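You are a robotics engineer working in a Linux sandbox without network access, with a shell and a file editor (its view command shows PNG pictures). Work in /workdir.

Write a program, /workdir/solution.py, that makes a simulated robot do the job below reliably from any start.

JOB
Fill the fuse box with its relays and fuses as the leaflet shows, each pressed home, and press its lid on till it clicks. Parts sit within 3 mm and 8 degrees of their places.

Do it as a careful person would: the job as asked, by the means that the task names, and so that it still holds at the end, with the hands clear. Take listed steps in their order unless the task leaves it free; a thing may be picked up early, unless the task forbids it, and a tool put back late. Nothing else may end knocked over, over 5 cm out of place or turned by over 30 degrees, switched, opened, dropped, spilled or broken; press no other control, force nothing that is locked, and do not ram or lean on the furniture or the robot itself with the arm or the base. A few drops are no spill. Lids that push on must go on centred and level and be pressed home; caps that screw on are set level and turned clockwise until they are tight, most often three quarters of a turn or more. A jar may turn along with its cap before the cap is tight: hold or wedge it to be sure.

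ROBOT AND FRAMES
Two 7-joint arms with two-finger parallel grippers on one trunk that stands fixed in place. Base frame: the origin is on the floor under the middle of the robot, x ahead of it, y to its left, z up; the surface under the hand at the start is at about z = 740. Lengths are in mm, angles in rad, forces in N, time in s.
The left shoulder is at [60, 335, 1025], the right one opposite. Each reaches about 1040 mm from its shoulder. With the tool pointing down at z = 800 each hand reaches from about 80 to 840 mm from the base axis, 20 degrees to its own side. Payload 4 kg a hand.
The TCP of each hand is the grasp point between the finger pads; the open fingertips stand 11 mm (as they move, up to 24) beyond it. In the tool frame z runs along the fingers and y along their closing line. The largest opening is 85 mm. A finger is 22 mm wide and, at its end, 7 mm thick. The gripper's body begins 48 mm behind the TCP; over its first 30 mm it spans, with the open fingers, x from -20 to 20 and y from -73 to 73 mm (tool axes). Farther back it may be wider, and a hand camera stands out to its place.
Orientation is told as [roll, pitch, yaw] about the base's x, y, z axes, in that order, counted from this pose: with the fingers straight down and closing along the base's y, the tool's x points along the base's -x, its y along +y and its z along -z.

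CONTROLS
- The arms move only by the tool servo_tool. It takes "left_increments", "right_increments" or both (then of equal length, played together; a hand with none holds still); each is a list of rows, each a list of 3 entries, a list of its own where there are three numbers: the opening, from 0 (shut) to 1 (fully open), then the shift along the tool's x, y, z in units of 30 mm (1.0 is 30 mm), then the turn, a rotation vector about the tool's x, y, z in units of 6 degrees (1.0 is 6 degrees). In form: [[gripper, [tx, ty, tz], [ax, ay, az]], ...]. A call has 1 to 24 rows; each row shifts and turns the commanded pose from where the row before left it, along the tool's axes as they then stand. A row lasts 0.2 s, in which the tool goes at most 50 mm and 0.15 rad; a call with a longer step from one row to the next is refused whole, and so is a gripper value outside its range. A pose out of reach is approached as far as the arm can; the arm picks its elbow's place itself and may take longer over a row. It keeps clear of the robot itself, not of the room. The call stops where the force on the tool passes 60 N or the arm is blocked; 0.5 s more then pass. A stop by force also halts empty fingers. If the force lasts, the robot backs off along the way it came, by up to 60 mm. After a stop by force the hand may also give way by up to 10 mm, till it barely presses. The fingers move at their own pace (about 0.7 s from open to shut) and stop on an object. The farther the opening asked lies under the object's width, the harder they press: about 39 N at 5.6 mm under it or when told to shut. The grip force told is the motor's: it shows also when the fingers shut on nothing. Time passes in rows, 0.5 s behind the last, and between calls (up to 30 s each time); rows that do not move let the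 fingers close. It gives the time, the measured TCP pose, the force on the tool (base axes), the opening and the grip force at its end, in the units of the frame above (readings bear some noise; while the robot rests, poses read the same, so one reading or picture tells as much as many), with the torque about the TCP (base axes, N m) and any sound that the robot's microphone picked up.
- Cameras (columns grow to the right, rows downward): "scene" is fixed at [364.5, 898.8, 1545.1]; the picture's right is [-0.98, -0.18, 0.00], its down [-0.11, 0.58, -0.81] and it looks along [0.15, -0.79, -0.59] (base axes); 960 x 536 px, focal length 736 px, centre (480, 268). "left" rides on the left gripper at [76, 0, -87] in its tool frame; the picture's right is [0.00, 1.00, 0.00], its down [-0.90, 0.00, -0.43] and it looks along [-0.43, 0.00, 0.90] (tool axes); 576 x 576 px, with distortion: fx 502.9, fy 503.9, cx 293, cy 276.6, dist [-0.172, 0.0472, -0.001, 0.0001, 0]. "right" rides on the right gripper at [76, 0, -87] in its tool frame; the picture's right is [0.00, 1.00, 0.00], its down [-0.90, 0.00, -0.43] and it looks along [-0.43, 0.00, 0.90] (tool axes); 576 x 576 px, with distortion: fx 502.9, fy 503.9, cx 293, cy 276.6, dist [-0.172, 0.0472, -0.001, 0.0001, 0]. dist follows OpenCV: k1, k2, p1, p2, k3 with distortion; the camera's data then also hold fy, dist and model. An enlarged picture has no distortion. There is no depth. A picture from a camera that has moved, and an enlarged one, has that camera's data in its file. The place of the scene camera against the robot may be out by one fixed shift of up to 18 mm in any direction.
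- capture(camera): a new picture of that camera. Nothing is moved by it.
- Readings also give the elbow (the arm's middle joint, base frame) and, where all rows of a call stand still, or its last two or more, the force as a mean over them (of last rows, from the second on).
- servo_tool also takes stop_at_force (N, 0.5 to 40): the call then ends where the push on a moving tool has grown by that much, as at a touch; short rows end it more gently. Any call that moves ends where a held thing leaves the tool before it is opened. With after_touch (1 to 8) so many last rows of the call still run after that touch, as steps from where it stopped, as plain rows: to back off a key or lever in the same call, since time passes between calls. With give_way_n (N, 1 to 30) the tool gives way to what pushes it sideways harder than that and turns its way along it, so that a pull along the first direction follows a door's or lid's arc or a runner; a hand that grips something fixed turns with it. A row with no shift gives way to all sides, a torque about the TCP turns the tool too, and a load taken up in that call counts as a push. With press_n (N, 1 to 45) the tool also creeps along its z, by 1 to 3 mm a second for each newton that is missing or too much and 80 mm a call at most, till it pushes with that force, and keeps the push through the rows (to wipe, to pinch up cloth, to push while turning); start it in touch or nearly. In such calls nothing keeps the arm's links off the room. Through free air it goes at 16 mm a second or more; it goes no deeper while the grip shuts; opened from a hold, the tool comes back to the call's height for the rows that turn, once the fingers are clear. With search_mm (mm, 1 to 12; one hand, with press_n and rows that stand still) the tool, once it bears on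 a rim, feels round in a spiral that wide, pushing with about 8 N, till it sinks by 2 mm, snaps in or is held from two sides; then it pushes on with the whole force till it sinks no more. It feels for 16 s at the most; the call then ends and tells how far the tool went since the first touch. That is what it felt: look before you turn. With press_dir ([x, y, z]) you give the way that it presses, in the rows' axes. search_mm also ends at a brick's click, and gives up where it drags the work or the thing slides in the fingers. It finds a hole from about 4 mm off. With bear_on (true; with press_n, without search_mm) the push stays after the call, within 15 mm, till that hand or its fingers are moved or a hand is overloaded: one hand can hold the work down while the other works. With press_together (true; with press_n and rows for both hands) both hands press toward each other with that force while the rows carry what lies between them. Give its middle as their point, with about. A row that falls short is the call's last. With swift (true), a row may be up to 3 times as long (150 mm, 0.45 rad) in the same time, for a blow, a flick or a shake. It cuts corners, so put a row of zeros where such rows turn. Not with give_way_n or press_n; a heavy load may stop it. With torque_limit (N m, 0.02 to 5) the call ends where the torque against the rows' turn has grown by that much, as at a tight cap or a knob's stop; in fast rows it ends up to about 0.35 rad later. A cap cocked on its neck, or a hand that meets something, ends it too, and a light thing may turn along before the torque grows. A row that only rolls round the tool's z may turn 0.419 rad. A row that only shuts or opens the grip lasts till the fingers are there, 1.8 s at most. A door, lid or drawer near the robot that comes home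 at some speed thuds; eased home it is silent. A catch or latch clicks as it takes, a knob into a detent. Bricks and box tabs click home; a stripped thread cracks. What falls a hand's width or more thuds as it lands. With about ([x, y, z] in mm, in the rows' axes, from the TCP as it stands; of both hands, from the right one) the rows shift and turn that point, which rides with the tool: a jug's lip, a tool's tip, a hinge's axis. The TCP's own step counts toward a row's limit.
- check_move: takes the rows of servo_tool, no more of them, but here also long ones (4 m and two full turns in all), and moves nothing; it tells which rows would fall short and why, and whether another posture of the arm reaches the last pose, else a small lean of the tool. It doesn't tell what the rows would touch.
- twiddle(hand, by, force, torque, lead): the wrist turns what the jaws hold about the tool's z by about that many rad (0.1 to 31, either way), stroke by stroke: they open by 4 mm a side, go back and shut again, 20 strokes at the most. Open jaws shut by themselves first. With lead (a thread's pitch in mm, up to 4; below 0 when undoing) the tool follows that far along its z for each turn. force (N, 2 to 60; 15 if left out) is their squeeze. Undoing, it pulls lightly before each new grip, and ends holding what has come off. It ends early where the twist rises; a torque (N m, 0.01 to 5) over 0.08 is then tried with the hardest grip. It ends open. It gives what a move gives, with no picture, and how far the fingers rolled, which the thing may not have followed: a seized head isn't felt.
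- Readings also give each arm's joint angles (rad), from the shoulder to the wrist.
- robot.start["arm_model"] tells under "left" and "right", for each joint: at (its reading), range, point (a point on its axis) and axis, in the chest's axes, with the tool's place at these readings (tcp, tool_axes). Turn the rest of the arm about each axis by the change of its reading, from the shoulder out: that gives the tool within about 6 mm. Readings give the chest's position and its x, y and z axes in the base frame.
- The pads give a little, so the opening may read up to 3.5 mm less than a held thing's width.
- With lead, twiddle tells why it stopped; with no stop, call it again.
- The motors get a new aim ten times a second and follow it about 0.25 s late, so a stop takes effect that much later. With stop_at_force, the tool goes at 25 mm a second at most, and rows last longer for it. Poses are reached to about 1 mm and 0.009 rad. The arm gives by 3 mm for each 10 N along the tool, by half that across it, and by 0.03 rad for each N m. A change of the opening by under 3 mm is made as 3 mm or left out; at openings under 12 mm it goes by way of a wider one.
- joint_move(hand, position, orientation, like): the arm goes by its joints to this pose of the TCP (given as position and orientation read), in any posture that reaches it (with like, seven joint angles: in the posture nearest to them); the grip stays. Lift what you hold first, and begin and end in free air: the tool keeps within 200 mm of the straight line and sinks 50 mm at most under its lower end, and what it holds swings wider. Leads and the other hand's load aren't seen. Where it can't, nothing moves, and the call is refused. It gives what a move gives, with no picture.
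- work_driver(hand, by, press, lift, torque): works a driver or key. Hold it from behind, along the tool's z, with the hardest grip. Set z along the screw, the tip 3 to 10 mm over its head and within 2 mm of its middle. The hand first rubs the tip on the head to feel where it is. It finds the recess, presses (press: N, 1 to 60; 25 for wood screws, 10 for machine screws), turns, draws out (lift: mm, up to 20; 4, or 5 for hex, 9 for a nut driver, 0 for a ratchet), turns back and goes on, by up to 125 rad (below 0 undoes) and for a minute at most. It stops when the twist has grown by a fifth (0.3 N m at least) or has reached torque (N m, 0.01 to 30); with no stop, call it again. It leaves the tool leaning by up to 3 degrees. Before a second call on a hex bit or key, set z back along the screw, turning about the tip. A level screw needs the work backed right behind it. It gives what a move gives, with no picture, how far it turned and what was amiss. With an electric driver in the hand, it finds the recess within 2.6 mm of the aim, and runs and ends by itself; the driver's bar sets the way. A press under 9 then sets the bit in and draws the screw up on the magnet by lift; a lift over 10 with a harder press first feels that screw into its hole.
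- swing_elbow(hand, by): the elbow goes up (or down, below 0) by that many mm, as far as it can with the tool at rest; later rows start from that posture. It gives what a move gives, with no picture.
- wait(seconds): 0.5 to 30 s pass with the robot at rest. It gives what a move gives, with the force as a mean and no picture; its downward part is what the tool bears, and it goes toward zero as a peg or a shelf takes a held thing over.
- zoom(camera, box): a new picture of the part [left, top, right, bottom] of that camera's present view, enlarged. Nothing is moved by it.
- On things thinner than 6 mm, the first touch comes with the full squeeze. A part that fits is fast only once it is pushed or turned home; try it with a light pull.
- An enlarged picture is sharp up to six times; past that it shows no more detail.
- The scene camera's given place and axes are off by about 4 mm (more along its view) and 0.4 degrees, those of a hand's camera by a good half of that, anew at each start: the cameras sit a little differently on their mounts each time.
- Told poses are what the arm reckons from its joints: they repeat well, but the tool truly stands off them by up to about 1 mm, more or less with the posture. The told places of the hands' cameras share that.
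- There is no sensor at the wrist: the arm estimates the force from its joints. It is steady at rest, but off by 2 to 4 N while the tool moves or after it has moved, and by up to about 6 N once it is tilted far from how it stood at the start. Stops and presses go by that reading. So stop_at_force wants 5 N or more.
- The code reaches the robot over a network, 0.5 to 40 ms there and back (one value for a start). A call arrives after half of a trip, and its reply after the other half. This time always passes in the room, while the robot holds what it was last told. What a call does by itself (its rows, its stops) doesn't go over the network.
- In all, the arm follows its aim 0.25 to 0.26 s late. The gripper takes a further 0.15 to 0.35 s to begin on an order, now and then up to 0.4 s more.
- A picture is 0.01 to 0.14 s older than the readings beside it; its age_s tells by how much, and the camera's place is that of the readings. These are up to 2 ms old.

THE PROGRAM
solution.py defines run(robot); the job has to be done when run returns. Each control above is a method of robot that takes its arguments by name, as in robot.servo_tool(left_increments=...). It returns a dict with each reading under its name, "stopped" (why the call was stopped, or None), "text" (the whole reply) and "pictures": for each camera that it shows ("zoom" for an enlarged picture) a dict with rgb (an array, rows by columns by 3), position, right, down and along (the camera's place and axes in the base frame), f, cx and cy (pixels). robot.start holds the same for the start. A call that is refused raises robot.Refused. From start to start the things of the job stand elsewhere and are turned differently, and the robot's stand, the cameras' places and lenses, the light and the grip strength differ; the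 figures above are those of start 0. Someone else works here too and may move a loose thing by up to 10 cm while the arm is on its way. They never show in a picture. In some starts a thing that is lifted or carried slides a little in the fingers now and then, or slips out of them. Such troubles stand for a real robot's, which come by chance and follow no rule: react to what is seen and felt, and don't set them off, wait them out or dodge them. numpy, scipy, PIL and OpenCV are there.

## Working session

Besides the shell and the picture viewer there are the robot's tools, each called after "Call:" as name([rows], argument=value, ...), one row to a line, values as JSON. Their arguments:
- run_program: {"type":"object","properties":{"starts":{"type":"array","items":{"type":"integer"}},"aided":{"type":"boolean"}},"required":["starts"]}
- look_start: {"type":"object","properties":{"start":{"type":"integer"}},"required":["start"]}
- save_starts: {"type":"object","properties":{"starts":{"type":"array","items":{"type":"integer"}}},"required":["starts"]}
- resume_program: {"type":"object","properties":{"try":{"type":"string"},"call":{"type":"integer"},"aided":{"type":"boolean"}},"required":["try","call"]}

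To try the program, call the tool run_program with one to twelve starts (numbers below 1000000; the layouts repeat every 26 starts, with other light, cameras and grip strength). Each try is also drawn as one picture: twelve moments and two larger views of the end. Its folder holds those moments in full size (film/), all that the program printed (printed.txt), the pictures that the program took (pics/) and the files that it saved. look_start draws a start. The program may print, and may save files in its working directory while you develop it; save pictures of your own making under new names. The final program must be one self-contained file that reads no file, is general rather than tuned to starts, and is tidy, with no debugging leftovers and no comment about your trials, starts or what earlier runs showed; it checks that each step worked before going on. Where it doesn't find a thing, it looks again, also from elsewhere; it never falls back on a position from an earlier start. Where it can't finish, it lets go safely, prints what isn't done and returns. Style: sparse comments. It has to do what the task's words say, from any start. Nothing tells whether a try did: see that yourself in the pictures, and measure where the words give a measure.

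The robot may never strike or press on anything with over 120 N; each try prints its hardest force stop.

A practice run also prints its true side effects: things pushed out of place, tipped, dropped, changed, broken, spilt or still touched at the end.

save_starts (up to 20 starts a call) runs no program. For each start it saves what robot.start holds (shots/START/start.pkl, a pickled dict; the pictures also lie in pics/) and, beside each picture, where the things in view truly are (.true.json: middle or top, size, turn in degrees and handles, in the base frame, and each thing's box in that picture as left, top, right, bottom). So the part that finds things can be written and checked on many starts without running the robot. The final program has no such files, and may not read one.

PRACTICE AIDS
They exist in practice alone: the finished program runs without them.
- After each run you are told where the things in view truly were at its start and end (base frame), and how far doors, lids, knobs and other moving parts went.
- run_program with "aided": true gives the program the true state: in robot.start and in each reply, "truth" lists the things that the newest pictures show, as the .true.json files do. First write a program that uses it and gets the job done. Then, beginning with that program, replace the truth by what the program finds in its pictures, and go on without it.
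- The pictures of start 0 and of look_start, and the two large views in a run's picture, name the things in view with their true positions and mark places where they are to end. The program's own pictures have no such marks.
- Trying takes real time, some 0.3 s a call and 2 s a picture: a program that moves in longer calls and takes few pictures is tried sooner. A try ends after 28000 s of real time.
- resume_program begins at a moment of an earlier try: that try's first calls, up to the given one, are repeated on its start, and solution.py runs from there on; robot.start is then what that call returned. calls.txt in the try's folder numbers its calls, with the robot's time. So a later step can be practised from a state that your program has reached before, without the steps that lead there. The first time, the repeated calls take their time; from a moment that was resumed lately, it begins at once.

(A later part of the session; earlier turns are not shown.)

Call:
run_program(starts=[12,13,14,15,16,17,18,19,20,21,23,24], aided=true)

```text
start 12: the program ran to its end; ended at 67 s after 93 calls; force stops 0; side effects: none; picture: runs/018_start12/film.png
truly, at the start (base frame, mm): black cube relay middle [663.0, 78.0, 772.0], turned -90.0 degrees; green cube relay middle [745.0, 109.0, 754.0], turned -156.0 degrees; black cube relay middle [728.0, 44.0, 759.0], turned 0.0 degrees; grey cube relay middle [717.0, 242.0, 754.0], turned 51.0 degrees; blue slim relay middle [714.0, -254.0, 756.0], turned 18.0 degrees; brown slim relay middle [718.0, -56.0, 756.0], turned 20.0 degrees; large orange fuse middle [460.0, 213.0, 744.0], turned 2.0 degrees; large red fuse middle [604.0, 184.0, 765.0], turned -90.0 degrees; large green fuse middle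 [437.0, 74.0, 744.0], turned 84.0 degrees; small red fuse middle [553.0, -8.0, 751.0], turned 23.0 degrees; small blue fuse middle [509.0, 95.0, 751.0], turned 111.0 degrees; small yellow fuse middle [486.0, 54.0, 746.0], turned 137.0 degrees; small white fuse middle [448.0, 162.0, 743.0], turned -1.0 degrees; small red fuse middle [499.0, 166.0, 751.0], turned 155.0 degrees; small purple fuse middle [625.0, 235.0, 743.0], turned -40.0 degrees; small blue fuse middle [537.0, 231.0, 743.0], turned 0.0 degrees
truly, at the end (base frame, mm): black cube relay middle [663.0, 78.0, 772.0], turned -90.0 degrees; green cube relay middle [745.0, 109.0, 754.0], turned -156.0 degrees; black cube relay middle [728.0, 44.0, 759.0], turned 0.0 degrees; grey cube relay middle [717.0, 242.0, 754.0], turned 51.0 degrees; blue slim relay middle [714.0, -254.0, 756.0], turned 18.0 degrees; brown slim relay middle [718.0, -56.0, 756.0], turned 20.0 degrees; large orange fuse middle [460.0, 213.0, 744.0], turned 2.0 degrees; large red fuse middle [604.0, 184.0, 765.0], turned -90.0 degrees; large green fuse middle [437.0, 74.0, 744.0], turned 84.0 degrees; small red fuse middle [553.0, -8.0, 751.0], turned 23.0 degrees; small blue fuse middle [509.0, 95.0, 751.0], turned 111.0 degrees; small yellow fuse middle [486.0, 54.0, 746.0], turned 137.0 degrees; small white fuse middle [448.0, 162.0, 743.0], turned -1.0 degrees; small red fuse middle [499.0, 166.0, 751.0], turned 155.0 degrees; small purple fuse middle [625.0, 235.0, 743.0], turned -40.0 degrees; small blue fuse middle [537.0, 231.0, 743.0], turned 0.0 degrees

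start 13: the program ran to its end; ended at 63 s after 101 calls; force stops 0; side effects: none; picture: runs/018_start13/film.png
truly, at the start (base frame, mm): black cube relay middle [761.0, -16.0, 762.0], turned 15.0 degrees; green cube relay middle [775.0, 216.0, 759.0], turned 28.0 degrees; black cube relay middle [713.0, 28.0, 772.0], turned -90.0 degrees; grey cube relay middle [713.0, 128.0, 772.0], turned -90.0 degrees; blue slim relay middle [805.0, -95.0, 748.0], turned 17.0 degrees; brown slim relay middle [769.0, 29.0, 754.0], turned 0.0 degrees; large orange fuse middle [560.0, -5.0, 752.0], turned 140.0 degrees; large red fuse middle [552.0, 197.0, 752.0], turned -42.0 degrees; large green fuse middle [390.0, 94.0, 744.0], turned -6.0 degrees; small red fuse middle [504.0, 201.0, 743.0], turned -108.0 degrees; small blue fuse middle [511.0, 93.0, 743.0], turned 41.0 degrees; small yellow fuse middle [518.0, -11.0, 743.0], turned -74.0 degrees; small white fuse middle [520.0, 39.0, 743.0], turned 5.0 degrees; small red fuse middle [529.0, -48.0, 743.0], turned -115.0 degrees; small purple fuse middle [650.0, 26.0, 768.0], turned -138.0 degrees; small blue fuse middle [557.0, 115.0, 751.0], turned -140.0 degrees
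truly, at the end (base frame, mm): black cube relay middle [761.0, -16.0, 762.0], turned 15.0 degrees; green cube relay middle [775.0, 216.0, 759.0], turned 28.0 degrees; black cube relay middle [713.0, 28.0, 772.0], turned -90.0 degrees; grey cube relay middle [713.0, 128.0, 772.0], turned -90.0 degrees; blue slim relay middle [805.0, -95.0, 748.0], turned 17.0 degrees; large orange fuse middle [560.0, -5.0, 752.0], turned 140.0 degrees; large red fuse middle [552.0, 197.0, 752.0], turned -42.0 degrees; large green fuse middle [390.0, 94.0, 744.0], turned -6.0 degrees; small red fuse middle [504.0, 201.0, 743.0], turned -108.0 degrees; small blue fuse middle [511.0, 93.0, 743.0], turned 41.0 degrees; small yellow fuse middle [518.0, -11.0, 743.0], turned -74.0 degrees; small white fuse middle [520.0, 39.0, 743.0], turned 5.0 degrees; small red fuse middle [529.0, -48.0, 743.0], turned -115.0 degrees; small purple fuse middle [650.0, 26.0, 768.0], turned -138.0 degrees; small blue fuse middle [557.0, 115.0, 751.0], turned -140.0 degrees; fuse box lid middle [719.0, -406.0, 775.0], turned -163.0 degrees

start 14: the program ran to its end; ended at 62 s after 99 calls; force stops 0; side effects: none; picture: runs/018_start14/film.png
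truly, at the start (base frame, mm): black cube relay middle [663.0, -22.0, 772.0], turned -90.0 degrees; green cube relay middle [725.0, 59.0, 759.0], turned 0.0 degrees; black cube relay middle [742.0, -116.0, 754.0], turned -106.0 degrees; grey cube relay middle [663.0, 28.0, 772.0], turned -90.0 degrees; blue slim relay middle [727.0, -349.0, 751.0], turned -20.0 degrees; brown slim relay middle [710.0, -230.0, 756.0], turned 4.0 degrees; large orange fuse middle [511.0, -108.0, 752.0], turned -157.0 degrees; large red fuse middle [630.0, 131.0, 748.0], turned 31.0 degrees; large green fuse middle [434.0, -99.0, 744.0], turned -84.0 degrees; small red fuse middle [590.0, -114.0, 751.0], turned -53.0 degrees; small blue fuse middle [500.0, -174.0, 751.0], turned 177.0 degrees; small yellow fuse middle [588.0, 121.0, 746.0], turned 108.0 degrees; small white fuse middle [501.0, -74.0, 751.0], turned -155.0 degrees; small red fuse middle [492.0, 24.0, 749.0], turned -180.0 degrees; small purple fuse middle [473.0, -6.0, 743.0], turned 55.0 degrees; small blue fuse middle [458.0, 121.0, 743.0], turned -37.0 degrees
truly, at the end (base frame, mm): black cube relay middle [663.0, -22.0, 772.0], turned -90.0 degrees; green cube relay middle [725.0, 59.0, 759.0], turned 0.0 degrees; black cube relay middle [742.0, -116.0, 754.0], turned -106.0 degrees; grey cube relay middle [663.0, 28.0, 772.0], turned -90.0 degrees; blue slim relay middle [727.0, -349.0, 751.0], turned -20.0 degrees; brown slim relay middle [710.0, -230.0, 756.0], turned 4.0 degrees; large orange fuse middle [511.0, -108.0, 752.0], turned -157.0 degrees; large red fuse middle [630.0, 131.0, 748.0], turned 31.0 degrees; large green fuse middle [434.0, -99.0, 744.0], turned -84.0 degrees; small red fuse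 middle [590.0, -114.0, 751.0], turned -53.0 degrees; small blue fuse middle [500.0, -174.0, 751.0], turned 177.0 degrees; small yellow fuse middle [588.0, 121.0, 746.0], turned 108.0 degrees; small white fuse middle [501.0, -74.0, 751.0], turned -155.0 degrees; small red fuse middle [492.0, 24.0, 749.0], turned -180.0 degrees; small purple fuse middle [473.0, -6.0, 743.0], turned 55.0 degrees; small blue fuse middle [458.0, 121.0, 743.0], turned -37.0 degrees

start 15: the program ran to its end; ended at 74 s after 97 calls; force stops 0; side effects: none; picture: runs/018_start15/film.png
truly, at the start (base frame, mm): black cube relay middle [663.0, 128.0, 772.0], turned -90.0 degrees; green cube relay middle [681.0, 279.0, 758.0], turned 79.0 degrees; black cube relay middle [752.0, -36.0, 754.0], turned 115.0 degrees; grey cube relay middle [729.0, 210.0, 759.0], turned -15.0 degrees; blue slim relay middle [751.0, 132.0, 748.0], turned 31.0 degrees; brown slim relay middle [728.0, -107.0, 748.0], turned 74.0 degrees; large orange fuse middle [490.0, 191.0, 747.0], turned -90.0 degrees; large red fuse middle [505.0, 147.0, 752.0], turned 160.0 degrees; large green fuse middle [523.0, 36.0, 752.0], turned 11.0 degrees; small red fuse middle [562.0, 271.0, 747.0], turned 90.0 degrees; small blue fuse middle [448.0, 102.0, 743.0], turned -121.0 degrees; small yellow fuse middle [453.0, 160.0, 743.0], turned -36.0 degrees; small white fuse middle [477.0, -19.0, 743.0], turned 172.0 degrees; small red fuse middle [477.0, 44.0, 743.0], turned 173.0 degrees; small purple fuse middle [491.0, 247.0, 749.0], turned 180.0 degrees; small blue fuse middle [604.0, 277.0, 743.0], turned -147.0 degrees
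truly, at the end (base frame, mm): black cube relay middle [663.0, 128.0, 772.0], turned -90.0 degrees; green cube relay middle [681.0, 279.0, 758.0], turned 79.0 degrees; black cube relay middle [752.0, -36.0, 754.0], turned 115.0 degrees; grey cube relay middle [729.0, 210.0, 759.0], turned -15.0 degrees; blue slim relay middle [751.0, 132.0, 748.0], turned 31.0 degrees; brown slim relay middle [728.0, -107.0, 748.0], turned 74.0 degrees; large orange fuse middle [490.0, 191.0, 747.0], turned -90.0 degrees; large red fuse middle [505.0, 147.0, 752.0], turned 160.0 degrees; large green fuse middle [523.0, 36.0, 752.0], turned 11.0 degrees; small red fuse middle [562.0, 271.0, 747.0], turned 90.0 degrees; small yellow fuse middle [453.0, 160.0, 743.0], turned -36.0 degrees; small white fuse middle [477.0, -19.0, 743.0], turned 172.0 degrees; small purple fuse middle [491.0, 247.0, 749.0], turned 180.0 degrees; small blue fuse middle [604.0, 277.0, 743.0], turned -147.0 degrees; fuse box lid middle [685.0, -329.0, 775.0], turned 103.0 degrees; open fuse box middle [605.0, -90.0, 766.0], turned -90.0 degrees

start 16: the program ran to its end; ended at 62 s after 96 calls; force stops 0; side effects: none; picture: runs/018_start16/film.png
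truly, at the start (base frame, mm): black cube relay middle [791.0, -25.0, 754.0], turned 57.0 degrees; green cube relay middle [713.0, 128.0, 772.0], turned -90.0 degrees; black cube relay middle [794.0, 30.0, 754.0], turned 10.0 degrees; grey cube relay middle [763.0, 111.0, 762.0], turned -20.0 degrees; blue slim relay middle [655.0, -24.0, 772.0], turned -90.0 degrees; brown slim relay middle [795.0, -122.0, 748.0], turned -146.0 degrees; large orange fuse middle [476.0, -152.0, 744.0], turned 125.0 degrees; large red fuse middle [553.0, 47.0, 752.0], turned 31.0 degrees; large green fuse middle [490.0, -67.0, 744.0], turned 57.0 degrees; small red fuse middle [555.0, -27.0, 751.0], turned -108.0 degrees; small blue fuse middle [647.0, -68.0, 751.0], turned 142.0 degrees; small yellow fuse middle [589.0, 179.0, 743.0], turned 54.0 degrees; small white fuse middle [547.0, 178.0, 743.0], turned -115.0 degrees; small red fuse middle [535.0, 16.0, 743.0], turned -69.0 degrees; small purple fuse middle [501.0, 66.0, 743.0], turned -93.0 degrees; small blue fuse middle [652.0, 184.0, 743.0], turned -143.0 degrees
truly, at the end (base frame, mm): green cube relay middle [713.0, 128.0, 772.0], turned -90.0 degrees; grey cube relay middle [763.0, 111.0, 762.0], turned -20.0 degrees; blue slim relay middle [655.0, -24.0, 772.0], turned -90.0 degrees; brown slim relay middle [795.0, -122.0, 748.0], turned -146.0 degrees; large orange fuse middle [476.0, -152.0, 744.0], turned 125.0 degrees; large red fuse middle [553.0, 47.0, 752.0], turned 31.0 degrees; large green fuse middle [490.0, -67.0, 744.0], turned 57.0 degrees; small red fuse middle [555.0, -27.0, 751.0], turned -108.0 degrees; small blue fuse middle [647.0, -68.0, 751.0], turned 142.0 degrees; small yellow fuse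 middle [589.0, 179.0, 743.0], turned 54.0 degrees; small white fuse middle [547.0, 178.0, 743.0], turned -115.0 degrees; small red fuse middle [535.0, 16.0, 743.0], turned -69.0 degrees; small purple fuse middle [501.0, 66.0, 743.0], turned -93.0 degrees; small blue fuse middle [652.0, 184.0, 743.0], turned -143.0 degrees; fuse box lid middle [738.0, -450.0, 775.0], turned 80.0 degrees; return label middle [650.0, 560.0, 815.0], turned -90.0 degrees

start 17: the program ran to its end; ended at 65 s after 99 calls; force stops 0; side effects: none; picture: runs/018_start17/film.png
truly, at the start (base frame, mm): black cube relay middle [663.0, 78.0, 772.0], turned -90.0 degrees; green cube relay middle [711.0, 190.0, 762.0], turned 26.0 degrees; black cube relay middle [716.0, 41.0, 762.0], turned -12.0 degrees; grey cube relay middle [703.0, 121.0, 762.0], turned -7.0 degrees; blue slim relay middle [722.0, -73.0, 754.0], turned 0.0 degrees; brown slim relay middle [731.0, 81.0, 748.0], turned 105.0 degrees; large orange fuse middle [495.0, 152.0, 752.0], turned 125.0 degrees; large red fuse middle [477.0, -34.0, 748.0], turned 142.0 degrees; large green fuse middle [498.0, 60.0, 752.0], turned 135.0 degrees; small red fuse middle [502.0, 94.0, 751.0], turned -126.0 degrees; small blue fuse middle [649.0, 240.0, 743.0], turned 144.0 degrees; small yellow fuse middle [576.0, -10.0, 751.0], turned 164.0 degrees; small white fuse middle [521.0, -8.0, 751.0], turned -168.0 degrees; small red fuse middle [513.0, -95.0, 751.0], turned 10.0 degrees; small purple fuse middle [513.0, 235.0, 743.0], turned -95.0 degrees; small blue fuse middle [470.0, 224.0, 743.0], turned 12.0 degrees
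truly, at the end (base frame, mm): black cube relay middle [663.0, 78.0, 772.0], turned -90.0 degrees; green cube relay middle [711.0, 190.0, 762.0], turned 26.0 degrees; black cube relay middle [716.0, 41.0, 762.0], turned -12.0 degrees; grey cube relay middle [703.0, 121.0, 762.0], turned -7.0 degrees; blue slim relay middle [722.0, -73.0, 754.0], turned 0.0 degrees; brown slim relay middle [731.0, 81.0, 748.0], turned 105.0 degrees; large orange fuse middle [495.0, 152.0, 752.0], turned 125.0 degrees; large red fuse middle [477.0, -34.0, 748.0], turned 142.0 degrees; large green fuse middle [498.0, 60.0, 752.0], turned 135.0 degrees; small red fuse middle [502.0, 94.0, 751.0], turned -126.0 degrees; small blue fuse middle [649.0, 240.0, 743.0], turned 144.0 degrees; small yellow fuse middle [576.0, -10.0, 751.0], turned 164.0 degrees; small white fuse middle [521.0, -8.0, 751.0], turned -168.0 degrees; small red fuse middle [513.0, -95.0, 751.0], turned 10.0 degrees; small purple fuse middle [513.0, 235.0, 743.0], turned -95.0 degrees; small blue fuse middle [470.0, 224.0, 743.0], turned 12.0 degrees

start 18: the program ran to its end; ended at 64 s after 89 calls; force stops 0; side effects: none; picture: runs/018_start18/film.png
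truly, at the start (base frame, mm): black cube relay middle [807.0, 12.0, 754.0], turned -25.0 degrees; green cube relay middle [776.0, 80.0, 758.0], turned 0.0 degrees; black cube relay middle [791.0, -292.0, 754.0], turned 3.0 degrees; grey cube relay middle [713.0, 78.0, 772.0], turned -90.0 degrees; blue slim relay middle [761.0, 24.0, 756.0], turned 1.0 degrees; brown slim relay middle [758.0, -127.0, 756.0], turned -4.0 degrees; large orange fuse middle [554.0, 110.0, 752.0], turned 30.0 degrees; large red fuse middle [436.0, -68.0, 744.0], turned 136.0 degrees; large green fuse middle [484.0, 90.0, 744.0], turned 111.0 degrees; small red fuse middle [695.0, 180.0, 743.0], turned 142.0 degrees; small blue fuse middle [609.0, 185.0, 743.0], turned 109.0 degrees; small yellow fuse middle [521.0, 183.0, 743.0], turned -130.0 degrees; small white fuse middle [534.0, 157.0, 743.0], turned 94.0 degrees; small red fuse middle [554.0, 37.0, 751.0], turned -105.0 degrees; small purple fuse middle [521.0, -20.0, 743.0], turned -77.0 degrees; small blue fuse middle [567.0, 179.0, 743.0], turned -148.0 degrees
truly, at the end (base frame, mm): black cube relay middle [807.0, 12.0, 754.0], turned -25.0 degrees; green cube relay middle [776.0, 80.0, 758.0], turned 0.0 degrees; black cube relay middle [791.0, -292.0, 754.0], turned 3.0 degrees; grey cube relay middle [713.0, 78.0, 772.0], turned -90.0 degrees; blue slim relay middle [761.0, 24.0, 756.0], turned 1.0 degrees; brown slim relay middle [758.0, -127.0, 756.0], turned -4.0 degrees; large orange fuse middle [554.0, 110.0, 752.0], turned 30.0 degrees; large green fuse middle [484.0, 90.0, 744.0], turned 111.0 degrees; small red fuse middle [695.0, 180.0, 743.0], turned 142.0 degrees; small blue fuse middle [609.0, 185.0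, 743.0], turned 109.0 degrees; small yellow fuse middle [521.0, 183.0, 743.0], turned -130.0 degrees; small white fuse middle [534.0, 157.0, 743.0], turned 94.0 degrees; small red fuse middle [554.0, 37.0, 751.0], turned -105.0 degrees; small purple fuse middle [521.0, -20.0, 743.0], turned -77.0 degrees; small blue fuse middle [567.0, 179.0, 743.0], turned -148.0 degrees; fuse box lid middle [751.0, -429.0, 775.0], turned 74.0 degrees

start 19: the program ran to its end; ended at 77 s after 96 calls; force stops 0; side effects: none; picture: runs/018_start19/film.png
truly, at the start (base frame, mm): black cube relay middle [735.0, 24.0, 758.0], turned -5.0 degrees; green cube relay middle [705.0, 180.0, 762.0], turned 4.0 degrees; black cube relay middle [649.0, -282.0, 762.0], turned 18.0 degrees; grey cube relay middle [663.0, 128.0, 772.0], turned -90.0 degrees; blue slim relay middle [707.0, 77.0, 756.0], turned -88.0 degrees; brown slim relay middle [742.0, -47.0, 748.0], turned -179.0 degrees; large orange fuse middle [394.0, 84.0, 744.0], turned 51.0 degrees; large red fuse middle [373.0, 201.0, 744.0], turned 178.0 degrees; large green fuse middle [481.0, 60.0, 748.0], turned -37.0 degrees; small red fuse middle [494.0, -13.0, 751.0], turned -174.0 degrees; small blue fuse middle [604.0, 107.0, 757.0], turned 0.0 degrees; small yellow fuse middle [481.0, -81.0, 749.0], turned -39.0 degrees; small white fuse middle [397.0, 233.0, 743.0], turned -109.0 degrees; small red fuse middle [547.0, 20.0, 765.0], turned -90.0 degrees; small purple fuse middle [539.0, 244.0, 743.0], turned -87.0 degrees; small blue fuse middle [491.0, 160.0, 748.0], turned -180.0 degrees
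truly, at the end (base frame, mm): black cube relay middle [735.0, 24.0, 758.0], turned -5.0 degrees; green cube relay middle [705.0, 180.0, 762.0], turned 4.0 degrees; black cube relay middle [649.0, -282.0, 762.0], turned 18.0 degrees; grey cube relay middle [663.0, 128.0, 772.0], turned -90.0 degrees; blue slim relay middle [707.0, 77.0, 756.0], turned -88.0 degrees; brown slim relay middle [742.0, -47.0, 748.0], turned -179.0 degrees; large orange fuse middle [394.0, 84.0, 744.0], turned 51.0 degrees; large red fuse middle [373.0, 201.0, 744.0], turned 178.0 degrees; large green fuse middle [481.0, 60.0, 748.0], turned -37.0 degrees; small red fuse middle [494.0, -13.0, 751.0], turned -174.0 degrees; small blue fuse middle [604.0, 107.0, 757.0], turned 0.0 degrees; small yellow fuse middle [481.0, -81.0, 749.0], turned -39.0 degrees; small white fuse middle [397.0, 233.0, 743.0], turned -109.0 degrees; small red fuse middle [547.0, 20.0, 765.0], turned -90.0 degrees; small purple fuse middle [539.0, 244.0, 743.0], turned -87.0 degrees; small blue fuse middle [491.0, 160.0, 748.0], turned -180.0 degrees

start 20: the program ran to its end; ended at 66 s after 101 calls; force stops 0; side effects: none; picture: runs/018_start20/film.png
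truly, at the start (base frame, mm): black cube relay middle [745.0, -281.0, 754.0], turned -9.0 degrees; green cube relay middle [663.0, 128.0, 772.0], turned -90.0 degrees; black cube relay middle [754.0, -44.0, 754.0], turned 141.0 degrees; grey cube relay middle [733.0, 106.0, 758.0], turned 0.0 degrees; blue slim relay middle [605.0, -24.0, 772.0], turned -90.0 degrees; brown slim relay middle [751.0, -130.0, 748.0], turned 9.0 degrees; large orange fuse middle [350.0, 49.0, 744.0], turned 43.0 degrees; large red fuse middle [496.0, -128.0, 752.0], turned 14.0 degrees; large green fuse middle [513.0, -62.0, 752.0], turned -17.0 degrees; small red fuse middle [512.0, 30.0, 751.0], turned 82.0 degrees; small blue fuse middle [495.0, 0.0, 751.0], turned 162.0 degrees; small yellow fuse middle [500.0, 61.0, 751.0], turned 139.0 degrees; small white fuse middle [470.0, 11.0, 743.0], turned 16.0 degrees; small red fuse middle [468.0, -50.0, 743.0], turned -154.0 degrees; small purple fuse middle [459.0, -119.0, 743.0], turned -85.0 degrees; small blue fuse middle [614.0, 178.0, 743.0], turned 5.0 degrees
truly, at the end (base frame, mm): black cube relay middle [745.0, -281.0, 754.0], turned -9.0 degrees; green cube relay middle [663.0, 128.0, 772.0], turned -90.0 degrees; black cube relay middle [754.0, -44.0, 754.0], turned 141.0 degrees; grey cube relay middle [733.0, 106.0, 758.0], turned 0.0 degrees; blue slim relay middle [605.0, -24.0, 772.0], turned -90.0 degrees; brown slim relay middle [751.0, -130.0, 748.0], turned 9.0 degrees; large orange fuse middle [350.0, 49.0, 744.0], turned 43.0 degrees; large red fuse middle [496.0, -128.0, 752.0], turned 14.0 degrees; large green fuse middle [513.0, -62.0, 752.0], turned -17.0 degrees; small red fuse middle [512.0,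 30.0, 751.0], turned 82.0 degrees; small blue fuse middle [495.0, 0.0, 751.0], turned 162.0 degrees; small yellow fuse middle [500.0, 61.0, 751.0], turned 139.0 degrees; small white fuse middle [470.0, 11.0, 743.0], turned 16.0 degrees; small red fuse middle [468.0, -50.0, 743.0], turned -154.0 degrees; small purple fuse middle [459.0, -119.0, 743.0], turned -85.0 degrees; small blue fuse middle [614.0, 178.0, 743.0], turned 5.0 degrees

start 21: the program ran to its end; ended at 64 s after 95 calls; force stops 0; side effects: none; picture: runs/018_start21/film.png
truly, at the start (base frame, mm): black cube relay middle [804.0, -20.0, 754.0], turned 114.0 degrees; green cube relay middle [713.0, 228.0, 772.0], turned -90.0 degrees; black cube relay middle [792.0, 32.0, 754.0], turned -141.0 degrees; grey cube relay middle [768.0, 150.0, 762.0], turned 16.0 degrees; blue slim relay middle [652.0, 32.0, 756.0], turned -64.0 degrees; brown slim relay middle [778.0, -121.0, 751.0], turned 0.0 degrees; large orange fuse middle [552.0, 210.0, 752.0], turned 90.0 degrees; large red fuse middle [648.0, 278.0, 748.0], turned 131.0 degrees; large green fuse middle [550.0, 272.0, 750.0], turned 85.0 degrees; small red fuse middle [553.0, 154.0, 751.0], turned 75.0 degrees; small blue fuse middle [516.0, 40.0, 743.0], turned -59.0 degrees; small yellow fuse middle [509.0, 281.0, 743.0], turned -107.0 degrees; small white fuse middle [531.0, 114.0, 743.0], turned -102.0 degrees; small red fuse middle [534.0, -5.0, 745.0], turned 138.0 degrees; small purple fuse middle [605.0, 287.0, 743.0], turned 40.0 degrees; small blue fuse middle [555.0, 65.0, 751.0], turned 36.0 degrees
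truly, at the end (base frame, mm): black cube relay middle [804.0, -20.0, 754.0], turned 114.0 degrees; green cube relay middle [713.0, 228.0, 772.0], turned -90.0 degrees; black cube relay middle [792.0, 32.0, 754.0], turned -141.0 degrees; grey cube relay middle [768.0, 150.0, 762.0], turned 16.0 degrees; blue slim relay middle [652.0, 32.0, 756.0], turned -64.0 degrees; brown slim relay middle [778.0, -121.0, 751.0], turned 0.0 degrees; large orange fuse middle [552.0, 210.0, 752.0], turned 90.0 degrees; large red fuse middle [648.0, 278.0, 748.0], turned 131.0 degrees; large green fuse middle [550.0, 272.0, 750.0], turned 85.0 degrees; small red fuse middle [553.0, 154.0, 751.0], turned 75.0 degrees; small blue fuse middle [516.0, 40.0, 743.0], turned -59.0 degrees; small yellow fuse middle [509.0, 281.0, 743.0], turned -107.0 degrees; small white fuse middle [531.0, 114.0, 743.0], turned -102.0 degrees; small red fuse middle [534.0, -5.0, 745.0], turned 138.0 degrees; small purple fuse middle [605.0, 287.0, 743.0], turned 40.0 degrees; small blue fuse middle [555.0, 65.0, 751.0], turned 36.0 degrees

start 23: the program ran to its end; ended at 63 s after 97 calls; force stops 0; side effects: none; picture: runs/018_start23/film.png
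truly, at the start (base frame, mm): black cube relay middle [749.0, -122.0, 754.0], turned 138.0 degrees; green cube relay middle [730.0, 69.0, 758.0], turned 8.0 degrees; black cube relay middle [736.0, 4.0, 756.0], turned 28.0 degrees; grey cube relay middle [735.0, 155.0, 754.0], turned -77.0 degrees; blue slim relay middle [667.0, -60.0, 756.0], turned 31.0 degrees; brown slim relay middle [725.0, -282.0, 752.0], turned 0.0 degrees; large orange fuse middle [499.0, -98.0, 752.0], turned 43.0 degrees; large red fuse middle [614.0, 185.0, 746.0], turned -23.0 degrees; large green fuse middle [477.0, 134.0, 748.0], turned 33.0 degrees; small red fuse middle [465.0, -54.0, 743.0], turned 73.0 degrees; small blue fuse middle [481.0, 62.0, 743.0], turned 54.0 degrees; small yellow fuse middle [473.0, 33.0, 743.0], turned -160.0 degrees; small white fuse middle [458.0, 173.0, 743.0], turned 146.0 degrees; small red fuse middle [507.0, 178.0, 743.0], turned 105.0 degrees; small purple fuse middle [451.0, -148.0, 743.0], turned 171.0 degrees; small blue fuse middle [507.0, 22.0, 751.0], turned 6.0 degrees
truly, at the end (base frame, mm): black cube relay middle [749.0, -122.0, 754.0], turned 138.0 degrees; green cube relay middle [730.0, 69.0, 758.0], turned 8.0 degrees; black cube relay middle [736.0, 4.0, 756.0], turned 28.0 degrees; grey cube relay middle [735.0, 155.0, 754.0], turned -77.0 degrees; blue slim relay middle [667.0, -60.0, 756.0], turned 31.0 degrees; brown slim relay middle [725.0, -282.0, 752.0], turned 0.0 degrees; large orange fuse middle [499.0, -98.0, 752.0], turned 43.0 degrees; large red fuse middle [614.0, 185.0, 746.0], turned -23.0 degrees; large green fuse middle [477.0, 134.0, 748.0], turned 33.0 degrees; small red fuse middle [465.0, -54.0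, 743.0], turned 73.0 degrees; small blue fuse middle [481.0, 62.0, 743.0], turned 54.0 degrees; small yellow fuse middle [473.0, 33.0, 743.0], turned -160.0 degrees; small white fuse middle [458.0, 173.0, 743.0], turned 146.0 degrees; small red fuse middle [507.0, 178.0, 743.0], turned 105.0 degrees; small purple fuse middle [451.0, -148.0, 743.0], turned 171.0 degrees; small blue fuse middle [507.0, 22.0, 751.0], turned 6.0 degrees

start 24: the program ran to its end; ended at 63 s after 98 calls; force stops 0; side effects: none; picture: runs/018_start24/film.png
truly, at the start (base frame, mm): black cube relay middle [752.0, -105.0, 754.0], turned -147.0 degrees; green cube relay middle [663.0, 78.0, 772.0], turned -90.0 degrees; black cube relay middle [711.0, -293.0, 762.0], turned -1.0 degrees; grey cube relay middle [695.0, 139.0, 756.0], turned 115.0 degrees; blue slim relay middle [695.0, -380.0, 756.0], turned 104.0 degrees; brown slim relay middle [731.0, -176.0, 748.0], turned 54.0 degrees; large orange fuse middle [503.0, -62.0, 752.0], turned -117.0 degrees; large red fuse middle [492.0, -5.0, 751.0], turned -2.0 degrees; large green fuse middle [439.0, -160.0, 744.0], turned -25.0 degrees; small red fuse middle [498.0, 52.0, 751.0], turned -166.0 degrees; small blue fuse middle [484.0, 94.0, 743.0], turned 176.0 degrees; small yellow fuse middle [576.0, 128.0, 743.0], turned 100.0 degrees; small white fuse middle [469.0, -78.0, 743.0], turned 45.0 degrees; small red fuse middle [563.0, -112.0, 751.0], turned -128.0 degrees; small purple fuse middle [453.0, -14.0, 743.0], turned 180.0 degrees; small blue fuse middle [509.0, -135.0, 751.0], turned -25.0 degrees
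truly, at the end (base frame, mm): black cube relay middle [752.0, -105.0, 754.0], turned -147.0 degrees; green cube relay middle [663.0, 78.0, 772.0], turned -90.0 degrees; black cube relay middle [711.0, -293.0, 762.0], turned -1.0 degrees; grey cube relay middle [695.0, 139.0, 756.0], turned 115.0 degrees; blue slim relay middle [695.0, -380.0, 756.0], turned 104.0 degrees; brown slim relay middle [731.0, -176.0, 748.0], turned 54.0 degrees; large orange fuse middle [503.0, -62.0, 752.0], turned -117.0 degrees; large red fuse middle [492.0, -5.0, 751.0], turned -2.0 degrees; large green fuse middle [439.0, -160.0, 744.0], turned -25.0 degrees; small red fuse middle [498.0, 52.0, 751.0], turned -166.0 degrees; small blue fuse middle [484.0, 94.0, 743.0], turned 176.0 degrees; small yellow fuse middle [576.0, 128.0, 743.0], turned 100.0 degrees; small white fuse middle [469.0, -78.0, 743.0], turned 45.0 degrees; small red fuse middle [563.0, -112.0, 751.0], turned -128.0 degrees; small purple fuse middle [453.0, -14.0, 743.0], turned 180.0 degrees; small blue fuse middle [509.0, -135.0, 751.0], turned -25.0 degrees
```

```bash
cd /workdir && ls && ls src dev runs && wc -l src/*.py && cat src/a_geometry.py src/b_arm.py
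```

```text
dev
pics
runs
shots
solution.py
src
start0
tools_sheet.py
view
dev:
ba0.py
base0.py
base1.py
dbg.py
e1.py
e10.py
e2.py
e3.py
e4.py
e5.py
e6.py
e7.py
e8.py
e9.py
lib.py
obs0.pkl
s1.py
sheet.py
sol0.pkl
truth.py

runs:
002_start1
004_start0
005_start0
006_start0
007_start0
008_start0
009_start0
010_start0
011_start0
012_start0
013_start0
014_start0
015_start0
016_start0
016_start14
016_start21
016_start8
017_start0
017_start1
017_start10
017_start11
017_start2
017_start3
017_start4
017_start5
017_start6
017_start7
017_start8
017_start9
018_start12
018_start13
018_start14
018_start15
018_start16
018_start17
018_start18
018_start19
018_start20
018_start21
018_start23
018_start24

src:
a_geometry.py
b_arm.py
c_view.py
d_box.py
  110 src/a_geometry.py
  135 src/b_arm.py
  102 src/c_view.py
  110 src/d_box.py
  457 total
"""Fills the fuse box with its relays and fuses and presses its lid on."""
import itertools
from dataclasses import dataclass, field
from functools import cached_property

import cv2
import numpy as np
from scipy import ndimage
from scipy.spatial.transform import Rotation

X, Y, Z = np.eye(3)


# ---------------------------------------------------------------- geometry

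def unit(v):
    v = np.asarray(v, float)
    return v / np.maximum(np.linalg.norm(v, axis=-1, keepdims=True), 1e-12)


def turn(vector):
    return Rotation.from_rotvec(vector).as_matrix()


def spin(axis, degrees):
    return turn(np.multiply.outer(np.radians(degrees), axis))


def turn_of(R):
    return Rotation.from_matrix(R).as_rotvec()


def angle(a, b):
    return np.degrees(np.arccos(np.clip(np.sum(unit(a) * unit(b), -1), -1, 1)))


def swing(a, b):
    """The least rotation that takes direction a to direction b."""
    return turn(unit(np.cross(a, b)) * np.radians(angle(a, b))[..., None])


def frame(z, x):
    z = unit(z)
    y = unit(np.cross(z, x))
    return np.stack([np.cross(y, z), y, z], -1)


@dataclass
class Pose:
    p: np.ndarray
    R: np.ndarray = field(default_factory=lambda: np.eye(3))

    def __post_init__(self):
        self.p = np.asarray(self.p, float)

    def __call__(self, points):
        return np.asarray(points, float) @ self.R.T + self.p

    def __matmul__(self, other):
        return Pose(self(other.p), self.R @ other.R)

    def __add__(self, shift):
        return Pose(self.p + shift, self.R)

    def inverse(self):
        return Pose(-self.p @ self.R, self.R.T)

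    def back(self, distance):
        return self + self.R[:, 2] * -distance

    def nudged(self, step):
        return Pose(self.p + step[:3], turn(step[3:]) @ self.R)


DOWN = np.diag([-1.0, 1.0, -1.0])
CORNERS = np.array(list(itertools.product((-1.0, 1.0), repeat=3)))


@dataclass
class Block:
    pose: Pose
    half: np.ndarray

    def corners(self):
        return self.pose(CORNERS * self.half)

    def at(self, pose):
        return Block(pose @ self.pose, self.half)

    def distance(self, points):
        over = np.abs((points - self.pose.p) @ self.pose.R) - self.half
        return np.linalg.norm(np.maximum(over, 0), axis=-1) + np.minimum(over.max(-1), 0)

    def hit(self, origin, rays):
        """How far along each ray the block begins; infinite where the ray misses it."""
        start, local = (origin - self.pose.p) @ self.pose.R, rays @ self.pose.R + 1e-12
        a, b = (-self.half - start) / local, (self.half - start) / local
        enter, leave = np.minimum(a, b).max(-1), np.maximum(a, b).min(-1)
        return np.where((enter < leave) & (leave > 0), enter, np.inf)


def block(x, y, z):
    limits = np.array([x, y, z], float)
    return Block(Pose(limits.mean(1)), np.abs(limits[:, 1] - limits[:, 0]) / 2)


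def hidden(origin, points, blocks, slack=0.5):
    far = np.linalg.norm(points - origin, axis=-1)
    rays = (points - origin) / far[..., None]
    return np.any([b.hit(origin, rays) < far - slack for b in blocks] + [far < 0], 0)


# ---------------------------------------------------------------- arms

UPPER_ARM, FOREARM, HAND = 420.8, 314.3, 309.4
CAMERA = Pose([76, 0, -87], frame([-0.43, 0, 0.903], Y))


class Trouble(Exception):
    """A step did not work."""


def tip_reach(opening):
    return np.sqrt(57.15 ** 2 - (opening / 2 - 5.5) ** 2) - 33.15


def fingers(opening):
    """Pad, backing, knuckle and link of each finger, in the tool frame."""
    tip, gap = tip_reach(opening), opening / 2
    shapes = [(11, gap, gap + 7.5, tip - 37.5, tip), (7.5, gap + 7.5, gap + 14.5, tip - 40, tip - 6),
              (15, gap, gap + 34, tip - 60, tip - 41), (18, max(gap - 14, 0), 73, -80, tip - 50)]
    return [block((-x, x), (side * y0, side * y1), (z0, z1)) for x, y0, y1, z0, z1 in shapes for side in (-1, 1)]


HAND_BODY = [block((-20, 20), (-43, 43), (-100, -48)), block((-46, 46), (-46, 46), (-310, -100)),
             block((20, 100), (-21, 21), (-118, -82)), block((-56, -20), (-22, 22), (-122, -82)),
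             block((35, 83), (-48, 48), (-172, -134))]


class Arm:
    def __init__(self, rig, name):
        self.rig, self.name = rig, name
        self.side = 1 if name == "left" else -1
        self.shoulder = np.array([60.0, 335.0 * self.side, 1025.0])
        self.aim = self.pose
        self.opening = 85.0
        self.moves_since_sync = 0
        self.mount_error = np.zeros(6)

    def read(self, what):
        return self.rig.state[f"{self.name}_{what}"]

    @property
    def pose(self):
        return Pose(self.read("position"), Rotation.from_euler("xyz", self.read("orientation")).as_matrix() @ DOWN)

    @property
    def width(self):
        return self.read("width")

    def posture(self, p, R):
        """Shoulder to wrist distance, wrist bend and wrist roll at these poses."""
        z = R[..., 2]
        line = p - HAND * z - self.shoulder
        span, along = np.linalg.norm(line, axis=-1), unit(line)
        foot = np.minimum((UPPER_ARM ** 2 - FOREARM ** 2 + span ** 2) / (2 * span), UPPER_ARM - 1)
        out = unit(np.cross(np.cross(along, [0, 0.6 * self.side, 1]), along))
        forearm = line - along * foot[..., None] - out * np.sqrt(UPPER_ARM ** 2 - foot ** 2)[..., None]
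        hinge = unit(np.cross(forearm, z))
        roll = np.arctan2(-np.sum(hinge * R[..., 0], -1), -np.sum(hinge * R[..., 1], -1))
        return span, angle(forearm, z), roll

    def strain(self, p, R):
        """0 for an easy pose, 1 and more for one out of reach."""
        span, bend, roll = self.posture(p, R)
        return np.clip(np.max([(span - 690) / 36, (330 - span) / 60, (bend - 98) / 14, (30 - bend) / 18,
                               (np.abs(roll) - 2.5) / 0.45], 0), 0, None)

    def line(self, start, goal, step):
        """Poses from start to goal, rolling the way round that the wrist allows."""
        lean = turn_of(swing(start.R[:, 2], goal.R[:, 2]))
        roll = turn_of((turn(lean) @ start.R).T @ goal.R)[2]

        def between(t):
            return start.p + np.outer(t, goal.p - start.p), turn(np.outer(t, lean)) @ start.R @ turn(np.outer(t * roll, Z))

        wrist = np.unwrap(self.posture(*between(np.linspace(0, 1, 30)))[2])
        if start is self.aim:
            wrist += 2 * np.pi * np.round((self.side * self.read("joint angles")[6] - wrist[0]) / (2 * np.pi))
        if abs(wrist[-1]) > np.pi + 0.1:
            roll -= 2 * np.pi * np.sign(wrist[-1])
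        count = int(max(np.linalg.norm(goal.p - start.p) / step, np.hypot(np.linalg.norm(lean), roll) / 0.14)) + 1
        return [Pose(p, R) for p, R in zip(*between(np.arange(1, count + 1) / count))]

    def route(self, goals, step=45):
        poses = [self.aim]
        for goal in goals:
            poses += self.line(poses[-1], goal, step)
        return poses[1:]

    def rows(self, poses):
        steps = [a.inverse() @ b for a, b in zip([self.aim] + poses, poses)]
        return [[float(self.opening / 85), (s.p / 30).tolist(), (turn_of(s.R) / np.radians(6)).tolist()] for s in steps]

    def move(self, *goals, step=45, **options):
        return self.rig.play({self: self.route(goals, step)}, **options)

    def grip(self, opening):
        self.opening = opening
        return self.rig.play({self: [self.aim]})

    def look(self, point=None, radius=None):
        """A picture from this hand's camera, enlarged about a point if one is given."""
        box = [0, 0, 576, 576]
        if point is not None:
            v = (self.pose @ CAMERA).inverse()(point)
            xy = v[:2] / v[2]
            half = np.clip(503 * radius / v[2], 48, 288)
            centre = np.clip([293, 277] + 503 * xy * (1 - 0.16 * xy @ xy), half, 576 - half)
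            box = [*(centre - half), *(centre + half)]
        reply = self.rig.robot.zoom(camera=self.name, box=[float(b) for b in box])
        return View(reply["pictures"]["zoom"], self)


class Rig:
    def __init__(self, robot):
        self.robot, self.state = robot, robot.start
        self.left, self.right = Arm(self, "left"), Arm(self, "right")
        self.heard = False

    def play(self, routes, settle=0, **options):
        """Runs the hands along their routes together; tells whether they got to the end."""
        count = max(map(len, routes.values())) + settle
        routes = {arm: route + route[-1:] * (count - len(route)) for arm, route in routes.items()}
        for first in range(0, count, 24):
            parts = {arm: route[first:first + 24] for arm, route in routes.items()}
            self.state = self.robot.servo_tool(**{f"{arm.name}_increments": arm.rows(part) for arm, part in parts.items()},
                                               **options)
            self.heard |= any(sound in str(self.state.get("heard")) for sound in ("snap", "click"))
            stopped = bool(self.state["stopped"]) or any("out of reach" in key for key in self.state)
            for arm, part in parts.items():
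                arm.aim = arm.pose if stopped else part[-1]
            if stopped:
                return False
        return True
```

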